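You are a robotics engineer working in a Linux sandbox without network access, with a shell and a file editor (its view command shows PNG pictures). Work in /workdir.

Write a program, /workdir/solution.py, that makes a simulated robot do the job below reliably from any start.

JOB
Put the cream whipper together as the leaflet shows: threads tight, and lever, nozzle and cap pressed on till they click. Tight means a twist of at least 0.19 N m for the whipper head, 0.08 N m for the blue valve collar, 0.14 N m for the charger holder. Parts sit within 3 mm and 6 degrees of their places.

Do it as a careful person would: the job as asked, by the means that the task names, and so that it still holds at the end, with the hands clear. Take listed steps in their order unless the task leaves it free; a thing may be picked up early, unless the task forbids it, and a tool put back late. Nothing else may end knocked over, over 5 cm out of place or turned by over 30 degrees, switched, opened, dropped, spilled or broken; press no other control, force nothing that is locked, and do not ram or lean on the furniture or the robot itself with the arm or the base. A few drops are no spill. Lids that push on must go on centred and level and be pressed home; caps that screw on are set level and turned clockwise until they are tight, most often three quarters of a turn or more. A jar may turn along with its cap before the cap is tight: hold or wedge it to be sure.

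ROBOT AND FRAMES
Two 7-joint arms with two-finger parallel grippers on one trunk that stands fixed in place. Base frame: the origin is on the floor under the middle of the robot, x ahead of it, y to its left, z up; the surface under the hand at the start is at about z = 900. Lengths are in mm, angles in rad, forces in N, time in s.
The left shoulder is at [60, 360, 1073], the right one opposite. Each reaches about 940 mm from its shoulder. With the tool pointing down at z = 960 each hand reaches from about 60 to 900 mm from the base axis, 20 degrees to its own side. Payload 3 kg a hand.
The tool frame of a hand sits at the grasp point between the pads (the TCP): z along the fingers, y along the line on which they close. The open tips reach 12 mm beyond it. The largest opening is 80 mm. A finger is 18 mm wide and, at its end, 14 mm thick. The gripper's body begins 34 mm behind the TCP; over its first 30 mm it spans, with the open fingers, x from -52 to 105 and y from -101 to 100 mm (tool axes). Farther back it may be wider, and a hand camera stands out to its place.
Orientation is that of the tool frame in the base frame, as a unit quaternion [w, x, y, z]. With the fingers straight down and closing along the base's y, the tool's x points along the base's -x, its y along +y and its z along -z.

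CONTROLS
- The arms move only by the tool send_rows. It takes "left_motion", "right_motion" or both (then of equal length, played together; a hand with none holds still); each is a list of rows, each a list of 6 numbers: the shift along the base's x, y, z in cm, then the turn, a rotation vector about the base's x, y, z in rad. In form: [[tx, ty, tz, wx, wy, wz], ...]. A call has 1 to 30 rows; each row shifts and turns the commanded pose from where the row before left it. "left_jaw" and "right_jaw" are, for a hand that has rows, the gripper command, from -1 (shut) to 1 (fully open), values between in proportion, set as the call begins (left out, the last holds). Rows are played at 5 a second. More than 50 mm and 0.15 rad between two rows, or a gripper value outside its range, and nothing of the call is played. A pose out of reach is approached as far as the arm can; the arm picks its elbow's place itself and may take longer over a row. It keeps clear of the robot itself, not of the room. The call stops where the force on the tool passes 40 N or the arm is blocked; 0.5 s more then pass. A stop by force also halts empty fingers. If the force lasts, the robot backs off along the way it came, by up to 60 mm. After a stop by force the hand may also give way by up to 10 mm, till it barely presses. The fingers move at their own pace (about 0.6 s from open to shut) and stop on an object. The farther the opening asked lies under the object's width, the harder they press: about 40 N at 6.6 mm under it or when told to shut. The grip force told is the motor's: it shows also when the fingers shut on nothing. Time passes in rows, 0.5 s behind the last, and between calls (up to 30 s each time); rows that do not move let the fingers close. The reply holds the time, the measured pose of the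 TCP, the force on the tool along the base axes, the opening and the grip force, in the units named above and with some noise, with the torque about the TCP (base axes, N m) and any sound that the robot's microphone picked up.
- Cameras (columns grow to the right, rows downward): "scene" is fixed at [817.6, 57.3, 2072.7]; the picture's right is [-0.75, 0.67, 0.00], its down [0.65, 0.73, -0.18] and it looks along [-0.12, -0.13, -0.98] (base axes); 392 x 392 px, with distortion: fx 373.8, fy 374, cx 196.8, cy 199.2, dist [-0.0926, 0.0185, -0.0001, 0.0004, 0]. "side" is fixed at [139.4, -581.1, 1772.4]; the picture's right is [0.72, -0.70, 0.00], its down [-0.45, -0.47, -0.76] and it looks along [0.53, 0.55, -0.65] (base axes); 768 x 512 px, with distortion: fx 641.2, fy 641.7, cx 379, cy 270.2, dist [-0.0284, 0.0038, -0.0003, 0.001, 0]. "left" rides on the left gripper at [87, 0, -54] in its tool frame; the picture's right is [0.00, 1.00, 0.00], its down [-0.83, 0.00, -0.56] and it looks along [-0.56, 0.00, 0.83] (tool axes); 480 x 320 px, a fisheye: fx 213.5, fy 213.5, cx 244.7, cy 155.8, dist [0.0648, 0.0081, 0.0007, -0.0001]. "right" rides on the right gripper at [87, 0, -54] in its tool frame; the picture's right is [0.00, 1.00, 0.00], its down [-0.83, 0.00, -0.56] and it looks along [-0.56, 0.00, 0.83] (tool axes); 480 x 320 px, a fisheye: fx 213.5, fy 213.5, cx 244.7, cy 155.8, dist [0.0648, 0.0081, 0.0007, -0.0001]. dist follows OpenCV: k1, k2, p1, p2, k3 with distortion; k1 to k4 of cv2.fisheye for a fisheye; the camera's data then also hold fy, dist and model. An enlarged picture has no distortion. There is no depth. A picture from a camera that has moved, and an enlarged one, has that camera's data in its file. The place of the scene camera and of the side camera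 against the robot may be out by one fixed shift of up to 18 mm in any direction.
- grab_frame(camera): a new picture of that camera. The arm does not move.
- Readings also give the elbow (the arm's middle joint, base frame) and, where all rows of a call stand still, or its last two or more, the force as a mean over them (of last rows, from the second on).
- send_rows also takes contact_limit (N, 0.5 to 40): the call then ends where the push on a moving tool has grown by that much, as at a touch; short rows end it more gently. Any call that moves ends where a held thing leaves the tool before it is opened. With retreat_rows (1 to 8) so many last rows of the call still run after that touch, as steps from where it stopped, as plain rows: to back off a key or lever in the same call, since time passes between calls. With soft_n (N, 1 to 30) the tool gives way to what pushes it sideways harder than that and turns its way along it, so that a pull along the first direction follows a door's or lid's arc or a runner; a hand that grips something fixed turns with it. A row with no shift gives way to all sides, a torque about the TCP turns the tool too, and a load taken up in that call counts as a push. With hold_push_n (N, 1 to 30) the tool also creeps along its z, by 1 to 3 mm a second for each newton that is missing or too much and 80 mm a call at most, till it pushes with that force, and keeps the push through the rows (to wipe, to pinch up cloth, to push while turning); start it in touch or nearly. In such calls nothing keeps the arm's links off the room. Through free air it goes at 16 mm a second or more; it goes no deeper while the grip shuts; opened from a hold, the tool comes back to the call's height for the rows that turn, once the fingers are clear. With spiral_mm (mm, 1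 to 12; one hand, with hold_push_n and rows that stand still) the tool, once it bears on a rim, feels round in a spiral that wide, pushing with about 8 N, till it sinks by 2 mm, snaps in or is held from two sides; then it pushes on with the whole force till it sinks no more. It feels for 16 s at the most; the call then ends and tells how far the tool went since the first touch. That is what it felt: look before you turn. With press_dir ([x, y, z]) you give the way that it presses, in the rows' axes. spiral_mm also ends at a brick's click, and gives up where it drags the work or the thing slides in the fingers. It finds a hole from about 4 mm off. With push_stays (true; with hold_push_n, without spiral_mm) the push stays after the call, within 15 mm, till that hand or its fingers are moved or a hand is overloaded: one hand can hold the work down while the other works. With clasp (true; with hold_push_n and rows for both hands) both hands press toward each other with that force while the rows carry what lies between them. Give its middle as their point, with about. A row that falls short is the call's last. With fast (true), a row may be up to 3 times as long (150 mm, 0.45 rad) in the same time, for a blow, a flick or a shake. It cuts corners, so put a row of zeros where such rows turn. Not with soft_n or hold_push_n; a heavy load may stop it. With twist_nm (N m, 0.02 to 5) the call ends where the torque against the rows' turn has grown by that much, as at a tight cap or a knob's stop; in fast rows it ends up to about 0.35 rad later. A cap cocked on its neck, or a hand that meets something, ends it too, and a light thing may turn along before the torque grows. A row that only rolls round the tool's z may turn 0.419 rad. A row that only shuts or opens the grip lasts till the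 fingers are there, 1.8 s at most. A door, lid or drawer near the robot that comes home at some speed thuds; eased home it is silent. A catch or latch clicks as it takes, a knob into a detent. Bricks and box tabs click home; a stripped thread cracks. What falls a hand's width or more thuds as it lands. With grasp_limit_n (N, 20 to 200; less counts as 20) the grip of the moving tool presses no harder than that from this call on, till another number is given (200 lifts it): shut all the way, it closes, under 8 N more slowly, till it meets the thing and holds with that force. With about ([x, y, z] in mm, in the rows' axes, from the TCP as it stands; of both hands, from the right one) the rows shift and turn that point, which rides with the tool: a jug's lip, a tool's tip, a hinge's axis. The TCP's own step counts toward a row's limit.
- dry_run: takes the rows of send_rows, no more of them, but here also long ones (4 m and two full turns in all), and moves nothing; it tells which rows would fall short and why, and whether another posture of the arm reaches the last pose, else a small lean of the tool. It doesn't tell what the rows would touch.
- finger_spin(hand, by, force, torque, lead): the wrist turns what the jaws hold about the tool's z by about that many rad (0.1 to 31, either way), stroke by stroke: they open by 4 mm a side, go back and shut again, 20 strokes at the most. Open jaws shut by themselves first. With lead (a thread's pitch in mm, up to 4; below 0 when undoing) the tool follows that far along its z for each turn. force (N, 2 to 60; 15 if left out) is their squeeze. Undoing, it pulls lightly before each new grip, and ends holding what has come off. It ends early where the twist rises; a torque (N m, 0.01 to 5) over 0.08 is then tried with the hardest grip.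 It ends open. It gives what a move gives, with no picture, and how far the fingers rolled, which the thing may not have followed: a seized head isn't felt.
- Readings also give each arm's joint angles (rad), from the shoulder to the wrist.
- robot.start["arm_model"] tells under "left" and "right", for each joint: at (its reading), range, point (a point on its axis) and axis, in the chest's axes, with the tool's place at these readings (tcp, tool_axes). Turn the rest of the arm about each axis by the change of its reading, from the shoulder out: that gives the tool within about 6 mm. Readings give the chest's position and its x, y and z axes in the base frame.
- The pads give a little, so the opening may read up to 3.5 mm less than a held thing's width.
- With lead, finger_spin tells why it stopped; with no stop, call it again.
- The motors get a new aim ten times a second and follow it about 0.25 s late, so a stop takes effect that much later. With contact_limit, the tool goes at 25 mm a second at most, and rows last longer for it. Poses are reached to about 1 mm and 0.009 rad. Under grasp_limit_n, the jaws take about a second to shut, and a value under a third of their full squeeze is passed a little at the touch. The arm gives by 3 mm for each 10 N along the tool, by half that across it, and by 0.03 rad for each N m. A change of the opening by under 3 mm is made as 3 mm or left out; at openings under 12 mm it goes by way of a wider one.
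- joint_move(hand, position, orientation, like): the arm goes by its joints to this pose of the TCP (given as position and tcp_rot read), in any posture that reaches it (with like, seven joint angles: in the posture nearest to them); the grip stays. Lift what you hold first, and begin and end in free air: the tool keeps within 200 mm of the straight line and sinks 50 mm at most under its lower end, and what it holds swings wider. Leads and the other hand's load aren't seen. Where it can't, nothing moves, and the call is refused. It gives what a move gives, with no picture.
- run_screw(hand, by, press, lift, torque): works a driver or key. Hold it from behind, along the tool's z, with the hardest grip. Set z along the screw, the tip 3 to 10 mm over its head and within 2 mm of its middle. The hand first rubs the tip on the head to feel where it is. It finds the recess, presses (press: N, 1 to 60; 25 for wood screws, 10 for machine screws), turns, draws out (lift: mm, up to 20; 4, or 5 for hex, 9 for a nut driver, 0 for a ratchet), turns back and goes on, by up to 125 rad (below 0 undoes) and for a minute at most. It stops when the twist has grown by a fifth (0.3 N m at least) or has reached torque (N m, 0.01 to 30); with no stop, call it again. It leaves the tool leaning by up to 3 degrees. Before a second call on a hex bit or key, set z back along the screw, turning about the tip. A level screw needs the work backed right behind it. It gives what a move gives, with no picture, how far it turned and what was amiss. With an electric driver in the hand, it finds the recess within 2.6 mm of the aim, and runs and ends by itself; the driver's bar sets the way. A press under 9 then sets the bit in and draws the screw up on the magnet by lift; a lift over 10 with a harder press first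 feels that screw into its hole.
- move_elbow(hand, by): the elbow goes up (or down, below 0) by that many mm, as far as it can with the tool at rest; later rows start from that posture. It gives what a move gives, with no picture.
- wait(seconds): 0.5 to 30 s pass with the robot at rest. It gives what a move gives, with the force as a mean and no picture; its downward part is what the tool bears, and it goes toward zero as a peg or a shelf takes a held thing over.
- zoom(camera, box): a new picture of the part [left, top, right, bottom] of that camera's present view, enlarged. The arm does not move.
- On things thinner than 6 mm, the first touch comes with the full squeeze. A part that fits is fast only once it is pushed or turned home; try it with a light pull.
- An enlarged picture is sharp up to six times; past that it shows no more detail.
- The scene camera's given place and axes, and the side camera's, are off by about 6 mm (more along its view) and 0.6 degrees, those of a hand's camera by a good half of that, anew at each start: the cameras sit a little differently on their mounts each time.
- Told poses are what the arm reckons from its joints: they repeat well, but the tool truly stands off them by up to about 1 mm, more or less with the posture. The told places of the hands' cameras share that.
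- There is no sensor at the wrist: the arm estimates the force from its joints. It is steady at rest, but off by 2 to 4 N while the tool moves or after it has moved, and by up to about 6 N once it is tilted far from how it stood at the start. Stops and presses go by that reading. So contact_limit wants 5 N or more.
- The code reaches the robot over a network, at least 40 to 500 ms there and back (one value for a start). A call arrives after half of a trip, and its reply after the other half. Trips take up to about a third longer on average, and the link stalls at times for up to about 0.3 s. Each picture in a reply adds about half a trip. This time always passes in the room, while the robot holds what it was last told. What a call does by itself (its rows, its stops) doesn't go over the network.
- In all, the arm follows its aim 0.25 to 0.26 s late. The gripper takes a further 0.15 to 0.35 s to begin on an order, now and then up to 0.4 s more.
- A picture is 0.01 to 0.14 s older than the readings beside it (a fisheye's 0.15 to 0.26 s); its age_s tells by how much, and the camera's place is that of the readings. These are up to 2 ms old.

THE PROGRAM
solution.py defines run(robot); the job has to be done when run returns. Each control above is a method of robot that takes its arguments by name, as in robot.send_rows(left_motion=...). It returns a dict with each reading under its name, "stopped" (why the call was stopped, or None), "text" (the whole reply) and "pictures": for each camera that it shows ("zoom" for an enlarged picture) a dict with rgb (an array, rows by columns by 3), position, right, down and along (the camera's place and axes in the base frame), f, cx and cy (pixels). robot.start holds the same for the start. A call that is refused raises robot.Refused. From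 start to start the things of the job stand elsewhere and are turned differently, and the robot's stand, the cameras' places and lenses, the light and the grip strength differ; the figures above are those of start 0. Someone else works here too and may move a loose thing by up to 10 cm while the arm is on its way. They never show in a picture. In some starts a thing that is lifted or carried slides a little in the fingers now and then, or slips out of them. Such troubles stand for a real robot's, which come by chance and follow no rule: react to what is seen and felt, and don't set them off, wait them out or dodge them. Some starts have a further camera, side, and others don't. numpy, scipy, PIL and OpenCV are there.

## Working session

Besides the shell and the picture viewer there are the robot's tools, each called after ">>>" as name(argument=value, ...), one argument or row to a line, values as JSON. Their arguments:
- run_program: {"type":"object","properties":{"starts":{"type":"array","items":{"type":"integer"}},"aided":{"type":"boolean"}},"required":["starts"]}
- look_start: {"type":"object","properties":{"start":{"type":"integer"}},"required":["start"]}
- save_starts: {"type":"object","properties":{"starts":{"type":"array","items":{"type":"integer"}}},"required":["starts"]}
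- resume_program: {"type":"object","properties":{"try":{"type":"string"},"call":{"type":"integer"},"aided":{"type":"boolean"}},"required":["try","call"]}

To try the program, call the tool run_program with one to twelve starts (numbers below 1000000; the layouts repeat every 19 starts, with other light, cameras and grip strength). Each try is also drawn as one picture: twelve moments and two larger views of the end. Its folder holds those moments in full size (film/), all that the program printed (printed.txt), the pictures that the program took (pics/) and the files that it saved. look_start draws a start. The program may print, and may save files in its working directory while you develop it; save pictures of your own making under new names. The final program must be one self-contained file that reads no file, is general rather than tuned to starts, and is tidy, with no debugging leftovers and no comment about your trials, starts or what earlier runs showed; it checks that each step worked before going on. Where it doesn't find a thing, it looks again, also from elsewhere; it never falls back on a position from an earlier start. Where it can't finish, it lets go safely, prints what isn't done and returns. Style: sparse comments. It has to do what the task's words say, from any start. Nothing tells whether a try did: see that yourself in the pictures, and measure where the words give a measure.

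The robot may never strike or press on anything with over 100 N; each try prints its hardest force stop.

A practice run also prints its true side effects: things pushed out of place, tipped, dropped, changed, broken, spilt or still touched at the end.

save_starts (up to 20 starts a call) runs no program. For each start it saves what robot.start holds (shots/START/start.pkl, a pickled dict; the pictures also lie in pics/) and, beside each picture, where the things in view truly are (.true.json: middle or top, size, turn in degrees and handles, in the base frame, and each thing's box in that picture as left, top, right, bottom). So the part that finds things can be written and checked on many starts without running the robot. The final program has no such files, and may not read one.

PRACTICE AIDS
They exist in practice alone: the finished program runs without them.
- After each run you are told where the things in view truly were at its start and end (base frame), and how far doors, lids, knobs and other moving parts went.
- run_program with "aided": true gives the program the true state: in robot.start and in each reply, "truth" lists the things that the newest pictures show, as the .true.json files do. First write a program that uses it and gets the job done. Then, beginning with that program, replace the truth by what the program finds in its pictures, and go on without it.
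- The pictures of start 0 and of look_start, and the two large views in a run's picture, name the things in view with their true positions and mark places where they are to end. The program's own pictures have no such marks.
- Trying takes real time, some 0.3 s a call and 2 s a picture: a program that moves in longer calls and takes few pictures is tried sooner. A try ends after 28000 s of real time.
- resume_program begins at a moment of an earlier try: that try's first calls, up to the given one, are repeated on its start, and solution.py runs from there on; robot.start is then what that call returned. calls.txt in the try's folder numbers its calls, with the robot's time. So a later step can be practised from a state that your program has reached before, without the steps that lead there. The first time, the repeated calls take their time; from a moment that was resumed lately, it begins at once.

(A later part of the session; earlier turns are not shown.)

View /workdir/tmp/m.png

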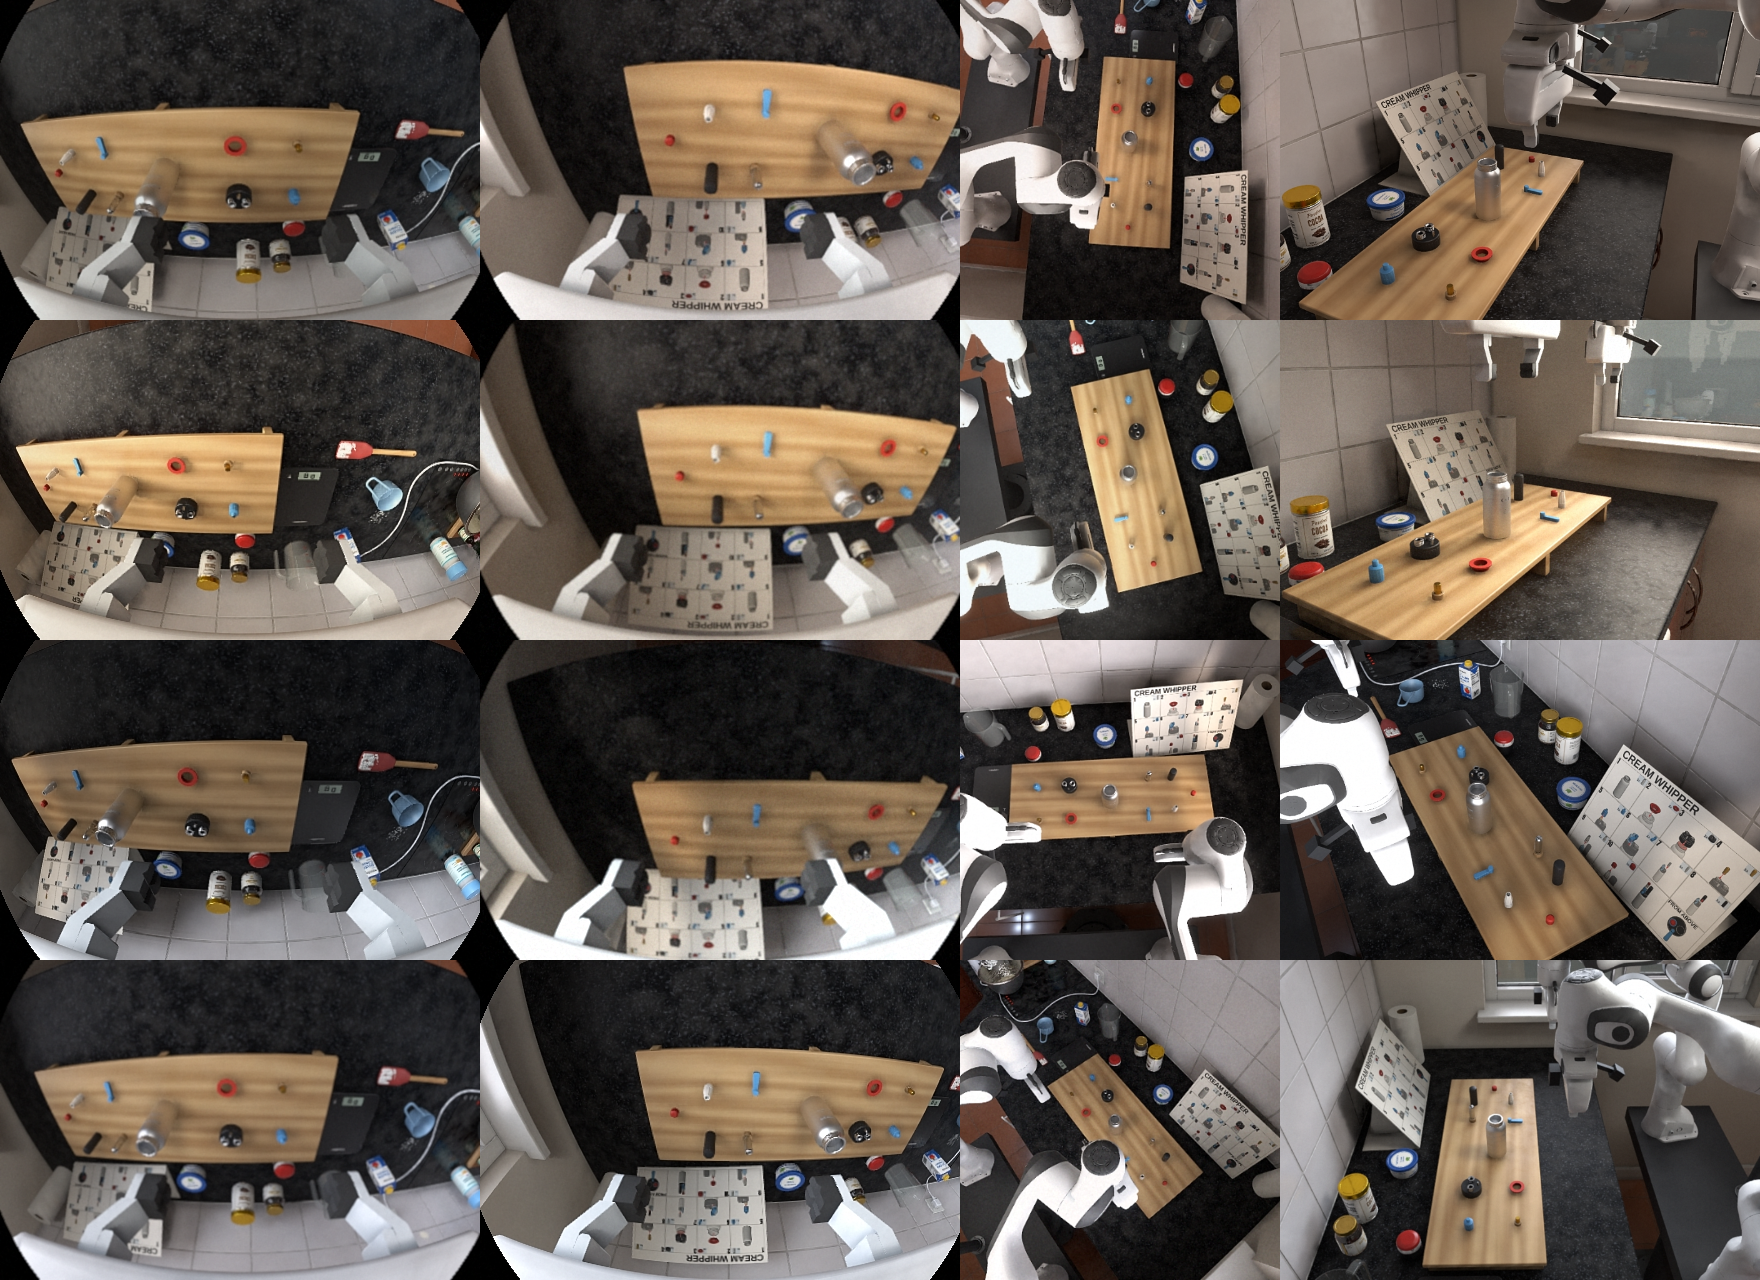

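```bash
cd /workdir
cat > solution.py <<'EOF'
import numpy as np
from scipy.spatial.transform import Rotation as Rot
def q2R(q): return Rot.from_quat([q[1],q[2],q[3],q[0]]).as_matrix()
class B:
    def __init__(s,robot):
        s.r=robot; s.last=robot.start
    def pose(s,h): return np.array(s.last[h+'_position']), q2R(s.last[h+'_tcp_rot'])
    def go(s,h,p,R,**k):
        p0,R0=s.pose(h); d=np.array(p)-p0; w=Rot.from_matrix(R@R0.T).as_rotvec()
        n=int(max(1,np.ceil(np.linalg.norm(d)/40),np.ceil(np.linalg.norm(w)/0.14)))
        s.last=s.r.send_rows(**{h+'_motion':[list(d/n/10)+list(w/n)]*n+[[0]*6]},**k)
        print(s.last['text'] if s.last['stopped'] else '', np.round(s.pose(h)[0]-p,2), list(s.last['pictures']))
        return s.last
DOWN=np.array([[-1,0,0],[0,1,0],[0,0,-1.]])
CAM=np.array([87,0,-54.]); ALONG=np.array([-0.5613,0,0.8276])
def run(robot):
    b=B(robot)
    T={t['name']:np.array(t['centre']) for t in robot.start['truth']}
    first=True
    for h,names in (('left',['red gasket','brass valve','blue valve collar','whipper head']),('right',['blue lever','white nozzle','red nozzle cap','charger holder','cream charger'])):
        for n in names:
            R=Rot.from_euler('y',-10,degrees=True).as_matrix()@DOWN
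            p=T[n]-R@ALONG*200-R@CAM
            r=b.go(h,p,R)
            if first: print(r['text'],r.keys()); first=False
            z=robot.zoom(camera=h,box=[244.7-60,155.8-40,244.7+60,155.8+40])
            print(z['text'],z.keys())
        b.go(h,np.array(robot.start[h+'_position']),DOWN)
    p=T['whipper bottle']+[0,0,50]-R@ALONG*200-R@CAM
    b.go('right',p,R)
    z=robot.zoom(camera='right',box=[244.7-90,155.8-60,244.7+90,155.8+60])
    r=robot.grab_frame(camera='right'); print(r['text'],r.keys())
    r=robot.dry_run(right_motion=[[0,0,0,0,0,1.0]]*4); print(r['text'],r.keys())
    r=robot.wait(seconds=0.5); print(r['text'],r.keys())
EOF
```

```text
(no output)
```

>>> run_program(
  starts=[0],
  aided=true,
)

```text
start 0: the program ran to its end; ended at 26 s after 25 calls; force stops 0; side effects: none; picture: runs/003_start0/film.png
truly, at the start (base frame, mm): whipper bottle middle [660.0, 40.0, 1033.0], turned -90.0 degrees; red gasket middle [600.0, 190.0, 969.0], turned -90.0 degrees; brass valve middle [600.0, 310.0, 977.0], turned -90.0 degrees; cream charger middle [745.0, -110.0, 997.0], turned -90.0 degrees; whipper head middle [730.0, 195.0, 982.0], turned -90.0 degrees; blue valve collar middle [730.0, 320.0, 983.0], turned -90.0 degrees; blue lever middle [601.0, -100.0, 972.0], turned -90.0 degrees; charger holder middle [745.0, -200.0, 1000.0], turned -90.0 degrees; white nozzle middle [615.0, -200.0, 986.0], turned -90.0 degrees; red nozzle cap middle [675.0, -280.0, 972.0], turned -90.0 degrees; kitchen scale tare button middle [664.0, 465.0, 919.0], slid to -0.0 (shut 0.0, open 2.0); pastry board middle [685.0, 40.0, 938.0], turned -90.0 degrees; dial middle [890.0, 350.0, 948.0], turned to 0.0 degrees (shut 0.0,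 open 355.0)
truly, at the end (base frame, mm): whipper bottle middle [660.0, 40.0, 1033.0], turned -90.0 degrees; red gasket middle [600.0, 190.0, 969.0], turned -90.0 degrees; brass valve middle [600.0, 310.0, 977.0], turned -90.0 degrees; cream charger middle [745.0, -110.0, 997.0], turned -90.0 degrees; whipper head middle [730.0, 195.0, 982.0], turned -90.0 degrees; blue valve collar middle [730.0, 320.0, 983.0], turned -90.0 degrees; blue lever middle [601.0, -100.0, 972.0], turned -90.0 degrees; charger holder middle [745.0, -200.0, 1000.0], turned -90.0 degrees; white nozzle middle [615.0, -200.0, 986.0], turned -90.0 degrees; red nozzle cap middle [675.0, -280.0, 972.0], turned -90.0 degrees; pastry board middle [685.0, 40.0, 938.0], turned -90.0 degrees; kitchen scale tare button middle [664.0, 465.0, 919.0], slid to -0.0 (shut 0.0, open 2.0); lid middle [960.0, 50.0, 944.0], turned -82.0 degrees; cream cheese tub middle [960.0, 50.0, 923.0], turned -82.0 degrees; dial middle [890.0, 350.0, 948.0], turned to 0.0 degrees (shut 0.0, open 355.0)
truly, parts that move: kitchen scale tare button slides from 0 (shut) to 2 (open) mm: -0 at the start, -0 to -0 on the way, -0 at the end; dial turns from 0 (shut) to 355 (open) degrees: 0 at the start, 0 to 0 on the way, 0 at the end
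an f, cx and cy of its own', 'truth', 'pictures'])
 [-0.06 -0.6   0.16] []
3.88 times; it has an f, cx and cy of its own dict_keys(['stopped', 'text', '3.88 times; it has an f, cx and cy of its own', 'truth', 'pictures'])
 [-0.1  0.3  0.5] []
 [-0.16  0.   -0.04] []
3.88 times; it has an f, cx and cy of its own dict_keys(['stopped', 'text', '3.88 times; it has an f, cx and cy of its own', 'truth', 'pictures'])
 [ 0.14 -0.1  -0.44] []
3.88 times; it has an f, cx and cy of its own dict_keys(['stopped', 'text', '3.88 times; it has an f, cx and cy of its own', 'truth', 'pictures'])
 [ 0.04 -0.3   0.36] []
3.88 times; it has an f, cx and cy of its own dict_keys(['stopped', 'text', '3.88 times; it has an f, cx and cy of its own', 'truth', 'pictures'])
 [-0.06  0.9   0.06] []
3.88 times; it has an f, cx and cy of its own dict_keys(['stopped', 'text', '3.88 times; it has an f, cx and cy of its own', 'truth', 'pictures'])
 [ 0.14  0.5  -0.04] []
3.88 times; it has an f, cx and cy of its own dict_keys(['stopped', 'text', '3.88 times; it has an f, cx and cy of its own', 'truth', 'pictures'])
 [-0.8 -0.6  0. ] []
 [ 0.54 -0.5   0.36] []
taken dict_keys(['stopped', 'text', 'taken', 'truth', 'pictures'])
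every row is in reach dict_keys(['stopped', 'text', 'every row is in reach', 'truth', 'pictures'])
clock: 25.8
left_position: [615.5, 293.3, 1286.3]
left_tcp_rot: [0.003, 0.002, 1.0, 0.002]
left_force: [-1.2, 0.2, 0.5]
left_mean force: [-1.14, 0.19, 0.6]
left_ft_torque: [-0.15, -0.07, 0.02]
left_opening: 79.9
left_finger_force: 0.0
left_joint angles: [0.098, 0.031, 0.024, 1.477, -0.005, 1.628, 0.119]
left_elbow: [152.0, 348.9, 1386.1]
right_position: [616.2, 39.4, 1188.7]
right_tcp_rot: [0.087, -0.001, 0.996, 0.0]
right_force: [0.9, -1.3, -0.5]
right_mean force: [0.9, -1.15, -0.53]
right_ft_torque: [0.0, 0.05, 0.26]
right_opening: 79.9
right_finger_force: 0.0
right_joint angles: [0.463, 0.326, 0.234, 1.377, -0.19, 1.314, 0.716]
right_elbow: [210.0, -263.9, 1347.0]
chest position: [-0.1, -0.0, 1073.0]
chest axes: [[1.0, 0.0, 0.0], [0.0, 1.0, 0.0], [0.0, 0.0, 1.0]] dict_keys(['stopped', 'text', 'clock', 'left_position', 'left_tcp_rot', 'left_force', 'left_mean force', 'left_ft_torque', 'left_opening', 'left_finger_force', 'left_joint angles', 'left_elbow', 'right_position', 'right_tcp_rot', 'right_force', 'right_mean force', 'right_ft_torque', 'right_opening', 'right_finger_force', 'right_joint angles', 'right_elbow', 'chest position', 'chest axes', 'truth', 'pictures'])
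```

```bash
cd /workdir; head -30 runs/003_start0/printed.txt | cut -c1-200; cat > mont.py <<'EOF'
import sys,cv2,numpy as np
# usage: mont.py cols width [rot] files...
a=sys.argv[1:]; cols=int(a[0]); w=int(a[1]); a=a[2:]
rot=a[0]=='rot'
if rot: a=a[1:]
ims=[]
for f in a:
    im=cv2.imread(f)
    if rot: im=im[::-1,::-1].copy()
    h=int(round(w*2/3))
    s=min(w/im.shape[1],h/im.shape[0]); im=cv2.resize(im,None,fx=s,fy=s,interpolation=cv2.INTER_AREA if s<1 else cv2.INTER_CUBIC)
    o=np.zeros((h,w,3),np.uint8); o[:min(h,im.shape[0]),:min(w,im.shape[1])]=im[:h,:w]
    cv2.putText(o,f.split('/')[-1][:-4],(3,14),0,0.45,(0,255,0),1); ims.append(o)
while len(ims)%cols: ims.append(ims[0]*0)
cv2.imwrite('/workdir/tmp/m.png',np.vstack([np.hstack(ims[i:i+cols]) for i in range(0,len(ims),cols)]))
EOF
python3 mont.py 3 480 rot runs/003_start0/pics/*zoom.png runs/003_start0/pics/0[12]*right.png; ls runs/003_start0/pics | head -80 | tr '\n' ' '; cat runs/003_start0/pics/*zoom.json | head -c 600
```

```text
 [0.54 0.2  0.16] []
clock: 2.2
left_position: [556.3, 190.2, 1074.6]
left_tcp_rot: [0.086, 0.0, 0.996, 0.002]
left_force: [-1.8, -0.1, 1.9]
left_ft_torque: [-0.1, -0.19, 0.07]
left_opening: 79.9
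left_finger_force: 0.0
left_joint angles: [0.168, -0.15, 0.173, 2.278, -0.045, 0.85, 0.368]
left_elbow: [89.9, 340.9, 1397.9]
right_position: [588.5, -194.7, 1302.6]
right_tcp_rot: [0.0, 0.0, 1.0, 0.0]
right_force: [0.9, -0.1, 0.6]
right_ft_torque: [-0.08, 0.06, 0.05]
right_opening: 79.9
right_finger_force: 0.1
right_joint angles: [0.204, 0.033, 0.101, 1.429, -0.003, 1.679, 0.305]
right_elbow: [149.1, -333.0, 1385.9]
left joints allow a turn about the tool's z of: [4.014, -1.745]
chest position: [-0.1, -0.0, 1073.0]
chest axes: [[1.0, 0.0, 0.0], [0.0, 1.0, 0.0], [0.0, 0.0, 1.0]] dict_keys(['stopped', 'text', 'clock', 'left_position', 'left_tcp_rot', 'left_force', 'left_ft_torque', 'left_opening', 'left_finger_for
3.88 times; it has an f, cx and cy of its own dict_keys(['stopped', 'text', '3.88 times; it has an f, cx and cy of its own', 'truth', 'pictures'])
 [0.04 0.2  0.06] []
3.88 times; it has an f, cx and cy of its own dict_keys(['stopped', 'text', '3.88 times; it has an f, cx and cy of its own', 'truth', 'pictures'])
 [0.04 0.1  0.36] []
3.88 times; it has an f, cx and cy of its own dict_keys(['stopped', 'text', '3.88 times; it has an f, cx and cy of its own', 'truth', 'pictures'])
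 [-0.06 -0.6   0.16] []
3.88 times; it has an f, cx and cy of its own dict_keys(['stopped', 'text', '3.88 times; it has an f, cx and cy of its own', 'truth', 'pictures'])
 [-0.1  0.3  0.5] []
 [-0.16  0.   -0.04] []
000_left.json 000_left.png 000_right.json 000_right.png 000_scene.json 000_scene.png 000_side.json 000_side.png 002_zoom.json 002_zoom.png 004_zoom.json 004_zoom.png 007_zoom.json 007_zoom.png 009_zoom.json 009_zoom.png 013_zoom.json 013_zoom.png 015_zoom.json 015_zoom.png 017_zoom.json 017_zoom.png 020_zoom.json 020_zoom.png 022_zoom.json 022_zoom.png 026_zoom.json 026_zoom.png 027_right.json 027_right.png {"position": [460.8, 190.0, 1111.7], "right": [-0.0012, 1.0, 0.0021], "down": [0.7183, -0.0007, 0.6956], "along": [0.6956, 0.0024, -0.7183], "f": 827.4, "cx": 239.8, "cy": 239.8, "age_s": 0.186}{"position": [460.1, 310.2, 1118.8], "right": [0.002, 1.0, -0.0057], "down": [0.7129, 0.0026, 0.7012], "along": [0.7012, -0.0055, -0.7129], "f": 827.4, "cx": 239.8, "cy": 239.8, "age_s": 0.186}{"position": [590.8, 319.8, 1125.9], "right": [-0.0025, 1.0, 0.0005], "down": [0.7214, 0.0015, 0.6925], "along": [0.6925, 0.002, -0.7214], "f": 827.4, "cx": 239.8, "cy": 239.8, "age_s": 0.18}{"position": [590.4, 1
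```

View /workdir/tmp/m.png

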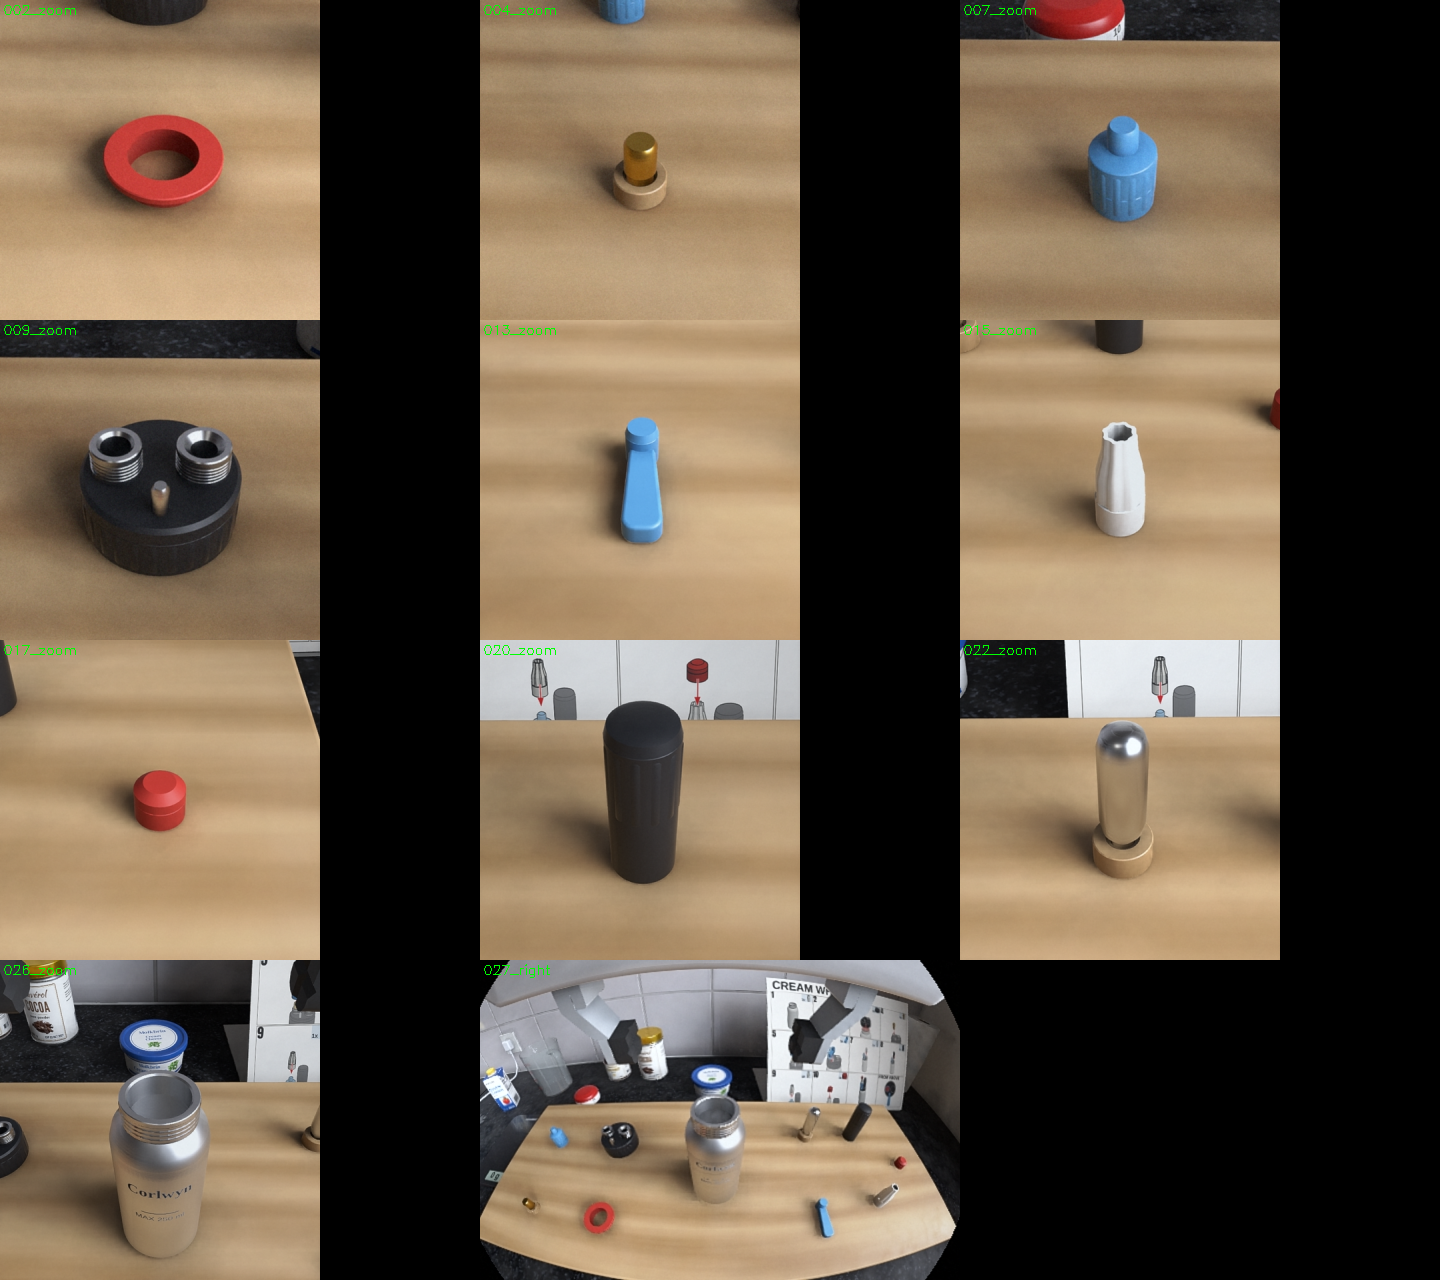

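```bash
cd /workdir; python3 - <<'EOF'
import pickle, numpy as np
from scipy.spatial.transform import Rotation as Rot
np.set_printoptions(precision=4,suppress=True,linewidth=200)
for s in range(0,19,2):
    st=pickle.load(open(f'shots/{s}/start.pkl','rb'))
    for h in ('left','right'):
        p=st['pictures'][h]; R=np.array(st['arm_model'][h]['tool_axes']).T
        print(s,h,R.T@(p['position']-np.array(st[h+'_position'])),R.T@p['along'],p['f'],p['cx'],p['cy'],p['dist'],p['rgb'].shape)
print(p.keys())
EOF
cat > base0.py <<'EOF'
import numpy as np, pickle
from scipy.spatial.transform import Rotation as Rot
np.set_printoptions(precision=3,suppress=True,linewidth=200)
def q2R(q): return Rot.from_quat([q[1],q[2],q[3],q[0]]).as_matrix()
def Rz(d): return Rot.from_euler('z',d,degrees=True).as_matrix()
def Ry(d): return Rot.from_euler('y',d,degrees=True).as_matrix()
def Rx(d): return Rot.from_euler('x',d,degrees=True).as_matrix()
class B:
    def __init__(s,robot):
        s.r=robot; s.last=robot.start; s.log=[]
    def pose(s,h): return np.array(s.last[h+'_position']), q2R(s.last[h+'_tcp_rot'])
    def go(s,h,p,R,step=40,**k):
        p0,R0=s.pose(h); d=np.array(p)-p0; w=Rot.from_matrix(R@R0.T).as_rotvec()
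        n=int(max(1,np.ceil(np.linalg.norm(d)/step),np.ceil(np.linalg.norm(w)/0.14)))
        s.last=s.r.send_rows(**{h+'_motion':[list(d/n/10)+list(w/n)]*n+[[0]*6]},**k)
        if s.last['stopped']: print('STOP',s.last['stopped'])
        return s.last
    def zoom(s,h,box,tag):
        z=s.r.zoom(camera=h,box=[float(v) for v in box])['pictures']['zoom']
        s.log.append(dict(tag=tag,hand=h,pic=z,p=s.last.get(h+'_position'),q=s.last.get(h+'_tcp_rot'),j=s.last.get(h+'_joint angles'),o=s.last.get(h+'_opening'),box=box))
    def save(s): pickle.dump(s.log,open('log.pkl','wb'))
DOWN=np.array([[-1,0,0],[0,1,0],[0,0,-1.]])
CAM=np.array([87,0,-54.]); ALONG=np.array([-0.5613,0,0.8276])
EOF
cat base0.py > solution.py; cat >> solution.py <<'EOF'
def run(robot):
    b=B(robot)
    T={t['name']:np.array(t['centre']) for t in robot.start['truth']}
    def view(h,pt,tilt,yaw,dist,half,tag):
        R=Rz(yaw)@Ry(-tilt)@DOWN
        b.go(h,pt-R@ALONG*dist-R@CAM,R)
        b.zoom(h,[244.7-half,155.8-half,244.7+half,155.8+half],tag)
    for h,names in (('left',['red gasket','brass valve','blue valve collar','whipper head']),('right',['blue lever','white nozzle','red nozzle cap','charger holder','cream charger'])):
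        for n in names: view(h,T[n],41,0,230,39,n)
        for n in names[::-1]: view(h,T[n],10,0,200,45,n)
        for n in names: view(h,T[n],-22,0,260,39,n)
        n=names[0]
        for yaw in (-80,-40,0,40,80):
            view(h,T[n],0,yaw,270,60,'cal')
        if h=='right':
            view(h,T[n],0,80,270,39,n)
            view(h,T[n],38,80,260,39,n)
            view(h,T[n],0,80,270,39,n)
        b.go(h,T[n]+[0,0,170],DOWN)
        b.go(h,T[n]+[-50,0,50],DOWN)
        b.zoom(h,[90,180,190,280],'finger'); b.zoom(h,[300,180,400,280],'finger'); b.zoom(h,[110,160,380,300],'finger')
        b.go(h,T[n]+[-50,0,50],DOWN,**{h+'_jaw':-0.5}); b.last=robot.wait(seconds=1)
        b.zoom(h,[180,190,310,320],'finger')
        b.go(h,np.array(robot.start[h+'_position']),DOWN,**{h+'_jaw':1})
    n='whipper bottle'
    view('right',T[n]+[0,0,50],-10,0,200,45,n)
    view('right',T[n]+[0,0,50],10,0,200,45,n)
    view('right',T[n]+[0,0,50],45,0,200,45,n)
    view('right',T[n],45,0,230,80,n)
    b.save()
EOF
```

```text
0 left [ 87.2894  -0.1947 -52.9175] [-0.5611 -0.0002  0.8277] 213.5 244.7 155.8 [ 0.0648  0.0081  0.0007 -0.0001] (320, 480, 3)
0 right [ 85.9839  -0.1882 -53.8258] [-0.5615 -0.0004  0.8276] 213.5 244.7 155.8 [ 0.0648  0.0081  0.0007 -0.0001] (320, 480, 3)
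2 left [ 86.0843   0.6775 -52.8259] [-0.5631 -0.0001  0.8264] 213.5 244.7 155.8 [ 0.0648  0.0081  0.0007 -0.0001] (320, 480, 3)
2 right [ 86.9675  -0.5689 -53.9527] [-0.563   0.0003  0.8264] 213.5 244.7 155.8 [ 0.0648  0.0081  0.0007 -0.0001] (320, 480, 3)
4 left [ 87.1998   0.5367 -52.5999] [-0.5617 -0.0012  0.8273] 213.5 244.7 155.8 [ 0.0648  0.0081  0.0007 -0.0001] (320, 480, 3)
4 right [ 86.1      0.1011 -53.8   ] [-0.5617 -0.0011  0.8273] 213.5 244.7 155.8 [ 0.0648  0.0081  0.0007 -0.0001] (320, 480, 3)
6 left [ 86.743    0.8782 -52.7298] [-0.5625 -0.0003  0.8268] 213.5 244.7 155.8 [ 0.0648  0.0081  0.0007 -0.0001] (320, 480, 3)
6 right [ 86.5942  -0.7628 -54.0085] [-0.5624 -0.0005  0.8269] 213.5 244.7 155.8 [ 0.0648  0.0081  0.0007 -0.0001] (320, 480, 3)
8 left [ 86.4416  -0.4827 -52.7953] [-0.5616 -0.0002  0.8274] 213.5 244.7 155.8 [ 0.0648  0.0081  0.0007 -0.0001] (320, 480, 3)
8 right [ 86.7246   0.2633 -53.8216] [-0.5614 -0.0002  0.8276] 213.5 244.7 155.8 [ 0.0648  0.0081  0.0007 -0.0001] (320, 480, 3)
10 left [ 87.0838   0.8383 -52.7262] [-0.5626 -0.0003  0.8268] 213.5 244.7 155.8 [ 0.0648  0.0081  0.0007 -0.0001] (320, 480, 3)
10 right [ 86.2211  -0.498  -53.8656] [-0.5622 -0.0006  0.8269] 213.5 244.7 155.8 [ 0.0648  0.0081  0.0007 -0.0001] (320, 480, 3)
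12 left [ 86.4738   0.7914 -52.6433] [-0.5633 -0.0013  0.8263] 213.5 244.7 155.8 [ 0.0648  0.0081  0.0007 -0.0001] (320, 480, 3)
12 right [ 86.7785  -0.4611 -53.9349] [-0.5634 -0.001   0.8262] 213.5 244.7 155.8 [ 0.0648  0.0081  0.0007 -0.0001] (320, 480, 3)
14 left [ 85.7947  -0.0172 -52.7086] [-0.5606  0.0003  0.8281] 213.5 244.7 155.8 [ 0.0648  0.0081  0.0007 -0.0001] (320, 480, 3)
14 right [ 87.0132   0.0578 -53.7175] [-0.5608  0.0001  0.8279] 213.5 244.7 155.8 [ 0.0648  0.0081  0.0007 -0.0001] (320, 480, 3)
16 left [ 86.2212   0.7861 -52.7656] [-0.5612  0.0007  0.8276] 213.5 244.7 155.8 [ 0.0648  0.0081  0.0007 -0.0001] (320, 480, 3)
16 right [ 87.2427  -0.6752 -53.9302] [-0.5615  0.0007  0.8276] 213.5 244.7 155.8 [ 0.0648  0.0081  0.0007 -0.0001] (320, 480, 3)
18 left [ 87.1944   0.3271 -52.9088] [-0.5622 -0.0003  0.8271] 213.5 244.7 155.8 [ 0.0648  0.0081  0.0007 -0.0001] (320, 480, 3)
18 right [ 86.1378  -0.2441 -53.7393] [-0.5621 -0.0001  0.827 ] 213.5 244.7 155.8 [ 0.0648  0.0081  0.0007 -0.0001] (320, 480, 3)
dict_keys(['position', 'right', 'down', 'along', 'f', 'cx', 'cy', 'fy', 'dist', 'model', 'age_s', 'rgb'])
```

>>> run_program(
  starts=[0],
  aided=true,
)

```text
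start 0: the program ran to its end; ended at 109 s after 106 calls; force stops 0; side effects: none; picture: runs/004_start0/film.png
truly, at the start (base frame, mm): whipper bottle middle [660.0, 40.0, 1033.0], turned -90.0 degrees; red gasket middle [600.0, 190.0, 969.0], turned -90.0 degrees; brass valve middle [600.0, 310.0, 977.0], turned -90.0 degrees; cream charger middle [745.0, -110.0, 997.0], turned -90.0 degrees; whipper head middle [730.0, 195.0, 982.0], turned -90.0 degrees; blue valve collar middle [730.0, 320.0, 983.0], turned -90.0 degrees; blue lever middle [601.0, -100.0, 972.0], turned -90.0 degrees; charger holder middle [745.0, -200.0, 1000.0], turned -90.0 degrees; white nozzle middle [615.0, -200.0, 986.0], turned -90.0 degrees; red nozzle cap middle [675.0, -280.0, 972.0], turned -90.0 degrees; kitchen scale tare button middle [664.0, 465.0, 919.0], slid to -0.0 (shut 0.0, open 2.0); pastry board middle [685.0, 40.0, 938.0], turned -90.0 degrees; dial middle [890.0, 350.0, 948.0], turned to 0.0 degrees (shut 0.0, open 355.0)
truly, at the end (base frame, mm): whipper bottle middle [660.0, 40.0, 1033.0], turned -90.0 degrees; red gasket middle [600.0, 190.0, 969.0], turned -90.0 degrees; brass valve middle [600.0, 310.0, 977.0], turned -90.0 degrees; cream charger middle [745.0, -110.0, 997.0], turned -90.0 degrees; whipper head middle [730.0, 195.0, 982.0], turned -90.0 degrees; blue valve collar middle [730.0, 320.0, 983.0], turned -90.0 degrees; blue lever middle [601.0, -100.0, 972.0], turned -90.0 degrees; charger holder middle [745.0, -200.0, 1000.0], turned -90.0 degrees; white nozzle middle [615.0, -200.0, 986.0], turned -90.0 degrees; red nozzle cap middle [675.0, -280.0, 972.0], turned -90.0 degrees; pastry board middle [685.0,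 40.0, 938.0], turned -90.0 degrees; kitchen scale tare button middle [664.0, 465.0, 919.0], slid to -0.0 (shut 0.0, open 2.0); dial middle [890.0, 350.0, 948.0], turned to 0.0 degrees (shut 0.0, open 355.0)
truly, parts that move: kitchen scale tare button slides from 0 (shut) to 2 (open) mm: -0 at the start, -0 to -0 on the way, -0 at the end; dial turns from 0 (shut) to 355 (open) degrees: 0 at the start, 0 to 0 on the way, 0 at the end
```

```bash
cd /workdir; ls runs/004_start0
```

```text
calls.txt
film
film.png
log.pkl
pics
printed.txt
solution.py
```

```bash
cd /workdir; python3 - <<'EOF'
from base0 import *
import cv2
L=pickle.load(open('runs/004_start0/log.pkl','rb'))
for i,e in enumerate(L):
    p=e['pic']; R=q2R(e['q'])
    if i%4==0 or e['tag'] in('cal','finger'): print(i,e['tag'][-8:],e['hand'],R.T@(p['position']-np.array(e['p'])),R.T@p['along'],R.T@p['right'],p['f'],p['cx'],p['cy'],e['o'])
def tile(idx,w=360):
    return np.hstack([cv2.resize(L[i]['pic']['rgb'][::-1,::-1,::-1],(w,w),interpolation=cv2.INTER_AREA) for i in idx])
print([(i,e['tag'][-6:]) for i,e in enumerate(L)][20:])
cv2.imwrite('tmp/m.png',np.vstack([tile([0,1,2,3]),tile([42,22,23,24]),tile([25,50,17,20])]))
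EOF
```

```text
0 d gasket left [ 87.763   0.361 -53.499] [-0.56  -0.001  0.828] [-0.001  1.     0.   ] 1288.7 239.8 239.8 79.9
4 per head left [ 87.811  -0.163 -52.907] [-0.562 -0.001  0.827] [0.    1.    0.001] 1110.4 239.8 239.8 79.9
8 d gasket left [ 87.692  -0.279 -52.61 ] [-0.561 -0.001  0.828] [0.    1.    0.001] 1288.7 239.8 239.8 79.9
12 cal left [ 86.744  -0.734 -52.656] [-0.564 -0.001  0.826] [0.001 1.    0.002] 817.8 239.8 239.8 79.9
13 cal left [ 87.012  -0.563 -52.587] [-0.56  -0.001  0.828] [-0.001  1.     0.001] 817.8 239.8 239.8 79.9
14 cal left [ 87.318  -0.149 -52.677] [-0.561  0.     0.828] [ 0.  1. -0.] 817.8 239.8 239.8 79.9
15 cal left [ 87.161   0.518 -52.877] [-0.561  0.002  0.828] [-0.     1.    -0.002] 817.8 239.8 239.8 79.9
16 cal left [ 87.029   0.788 -52.845] [-0.562  0.     0.827] [-0.001  1.    -0.001] 817.8 239.8 239.8 79.9
17 finger left [ 87.415   0.117 -53.451] [-0.562 -0.001  0.827] [-0.001  1.    -0.   ] 703.5 664.0 -67.5 79.9
18 finger left [ 87.314   0.216 -53.451] [-0.562 -0.001  0.827] [-0.001  1.     0.   ] 701.2 -185.7 -66.9 79.9
19 finger left [ 87.315   0.216 -53.551] [-0.562 -0.001  0.827] [-0.001  1.    -0.   ] 292.1 239.2 108.7 79.9
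20 finger left [ 87.712  -0.331 -52.75 ] [-0.562  0.001  0.827] [ 0.001  1.    -0.   ] 614.1 238.8 -99.3 20.4
24 r holder right [ 86.122   0.061 -53.185] [-0.562 -0.     0.827] [-0.  1.  0.] 1288.7 239.8 239.8 79.9
28 zzle cap right [ 85.864   0.419 -53.852] [-0.56  -0.001  0.828] [0.    1.    0.002] 1110.4 239.8 239.8 79.9
32 e nozzle right [ 86.023  -0.139 -54.149] [-0.561  0.     0.828] [ 0.  1. -0.] 1288.7 239.8 239.8 79.9
36 cal right [ 86.236   0.718 -54.05 ] [-0.562  0.     0.827] [0.001 1.    0.   ] 817.8 239.8 239.8 79.9
37 cal right [ 86.091   0.546 -54.167] [-0.561 -0.002  0.828] [-0.001  1.     0.003] 817.8 239.8 239.8 79.9
38 cal right [ 85.915  -0.195 -53.657] [-0.562  0.002  0.827] [-0.     1.    -0.002] 817.8 239.8 239.8 79.9
39 cal right [ 86.098  -0.306 -53.981] [-0.561  0.001  0.828] [ 0.001  1.    -0.001] 817.8 239.8 239.8 79.9
40 cal right [ 86.533  -0.48  -54.077] [-0.562  0.002  0.827] [ 0.     1.    -0.002] 817.8 239.8 239.8 79.9
44 finger right [ 86.18   -0.017 -54.017] [-0.561  0.     0.828] [-0.001  1.    -0.001] 703.5 664.0 -67.5 79.9
45 finger right [ 85.98   -0.018 -54.016] [-0.561  0.     0.828] [-0.001  1.    -0.001] 701.2 -185.7 -66.9 79.9
46 finger right [ 85.98   -0.018 -54.016] [-0.561  0.     0.828] [-0.001  1.    -0.001] 292.1 239.2 108.7 79.9
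47 finger right [ 86.008   0.051 -53.728] [-0.561 -0.001  0.828] [-0.     1.     0.001] 614.1 238.8 -99.3 19.7
48 r bottle right [ 86.124  -0.113 -54.493] [-0.561  0.001  0.827] [ 0.     1.    -0.001] 1110.4 239.8 239.8 79.9
[(20, 'finger'), (21, ' lever'), (22, 'nozzle'), (23, 'le cap'), (24, 'holder'), (25, 'harger'), (26, 'harger'), (27, 'holder'), (28, 'le cap'), (29, 'nozzle'), (30, ' lever'), (31, ' lever'), (32, 'nozzle'), (33, 'le cap'), (34, 'holder'), (35, 'harger'), (36, 'cal'), (37, 'cal'), (38, 'cal'), (39, 'cal'), (40, 'cal'), (41, ' lever'), (42, ' lever'), (43, ' lever'), (44, 'finger'), (45, 'finger'), (46, 'finger'), (47, 'finger'), (48, 'bottle'), (49, 'bottle'), (50, 'bottle'), (51, 'bottle')]
```

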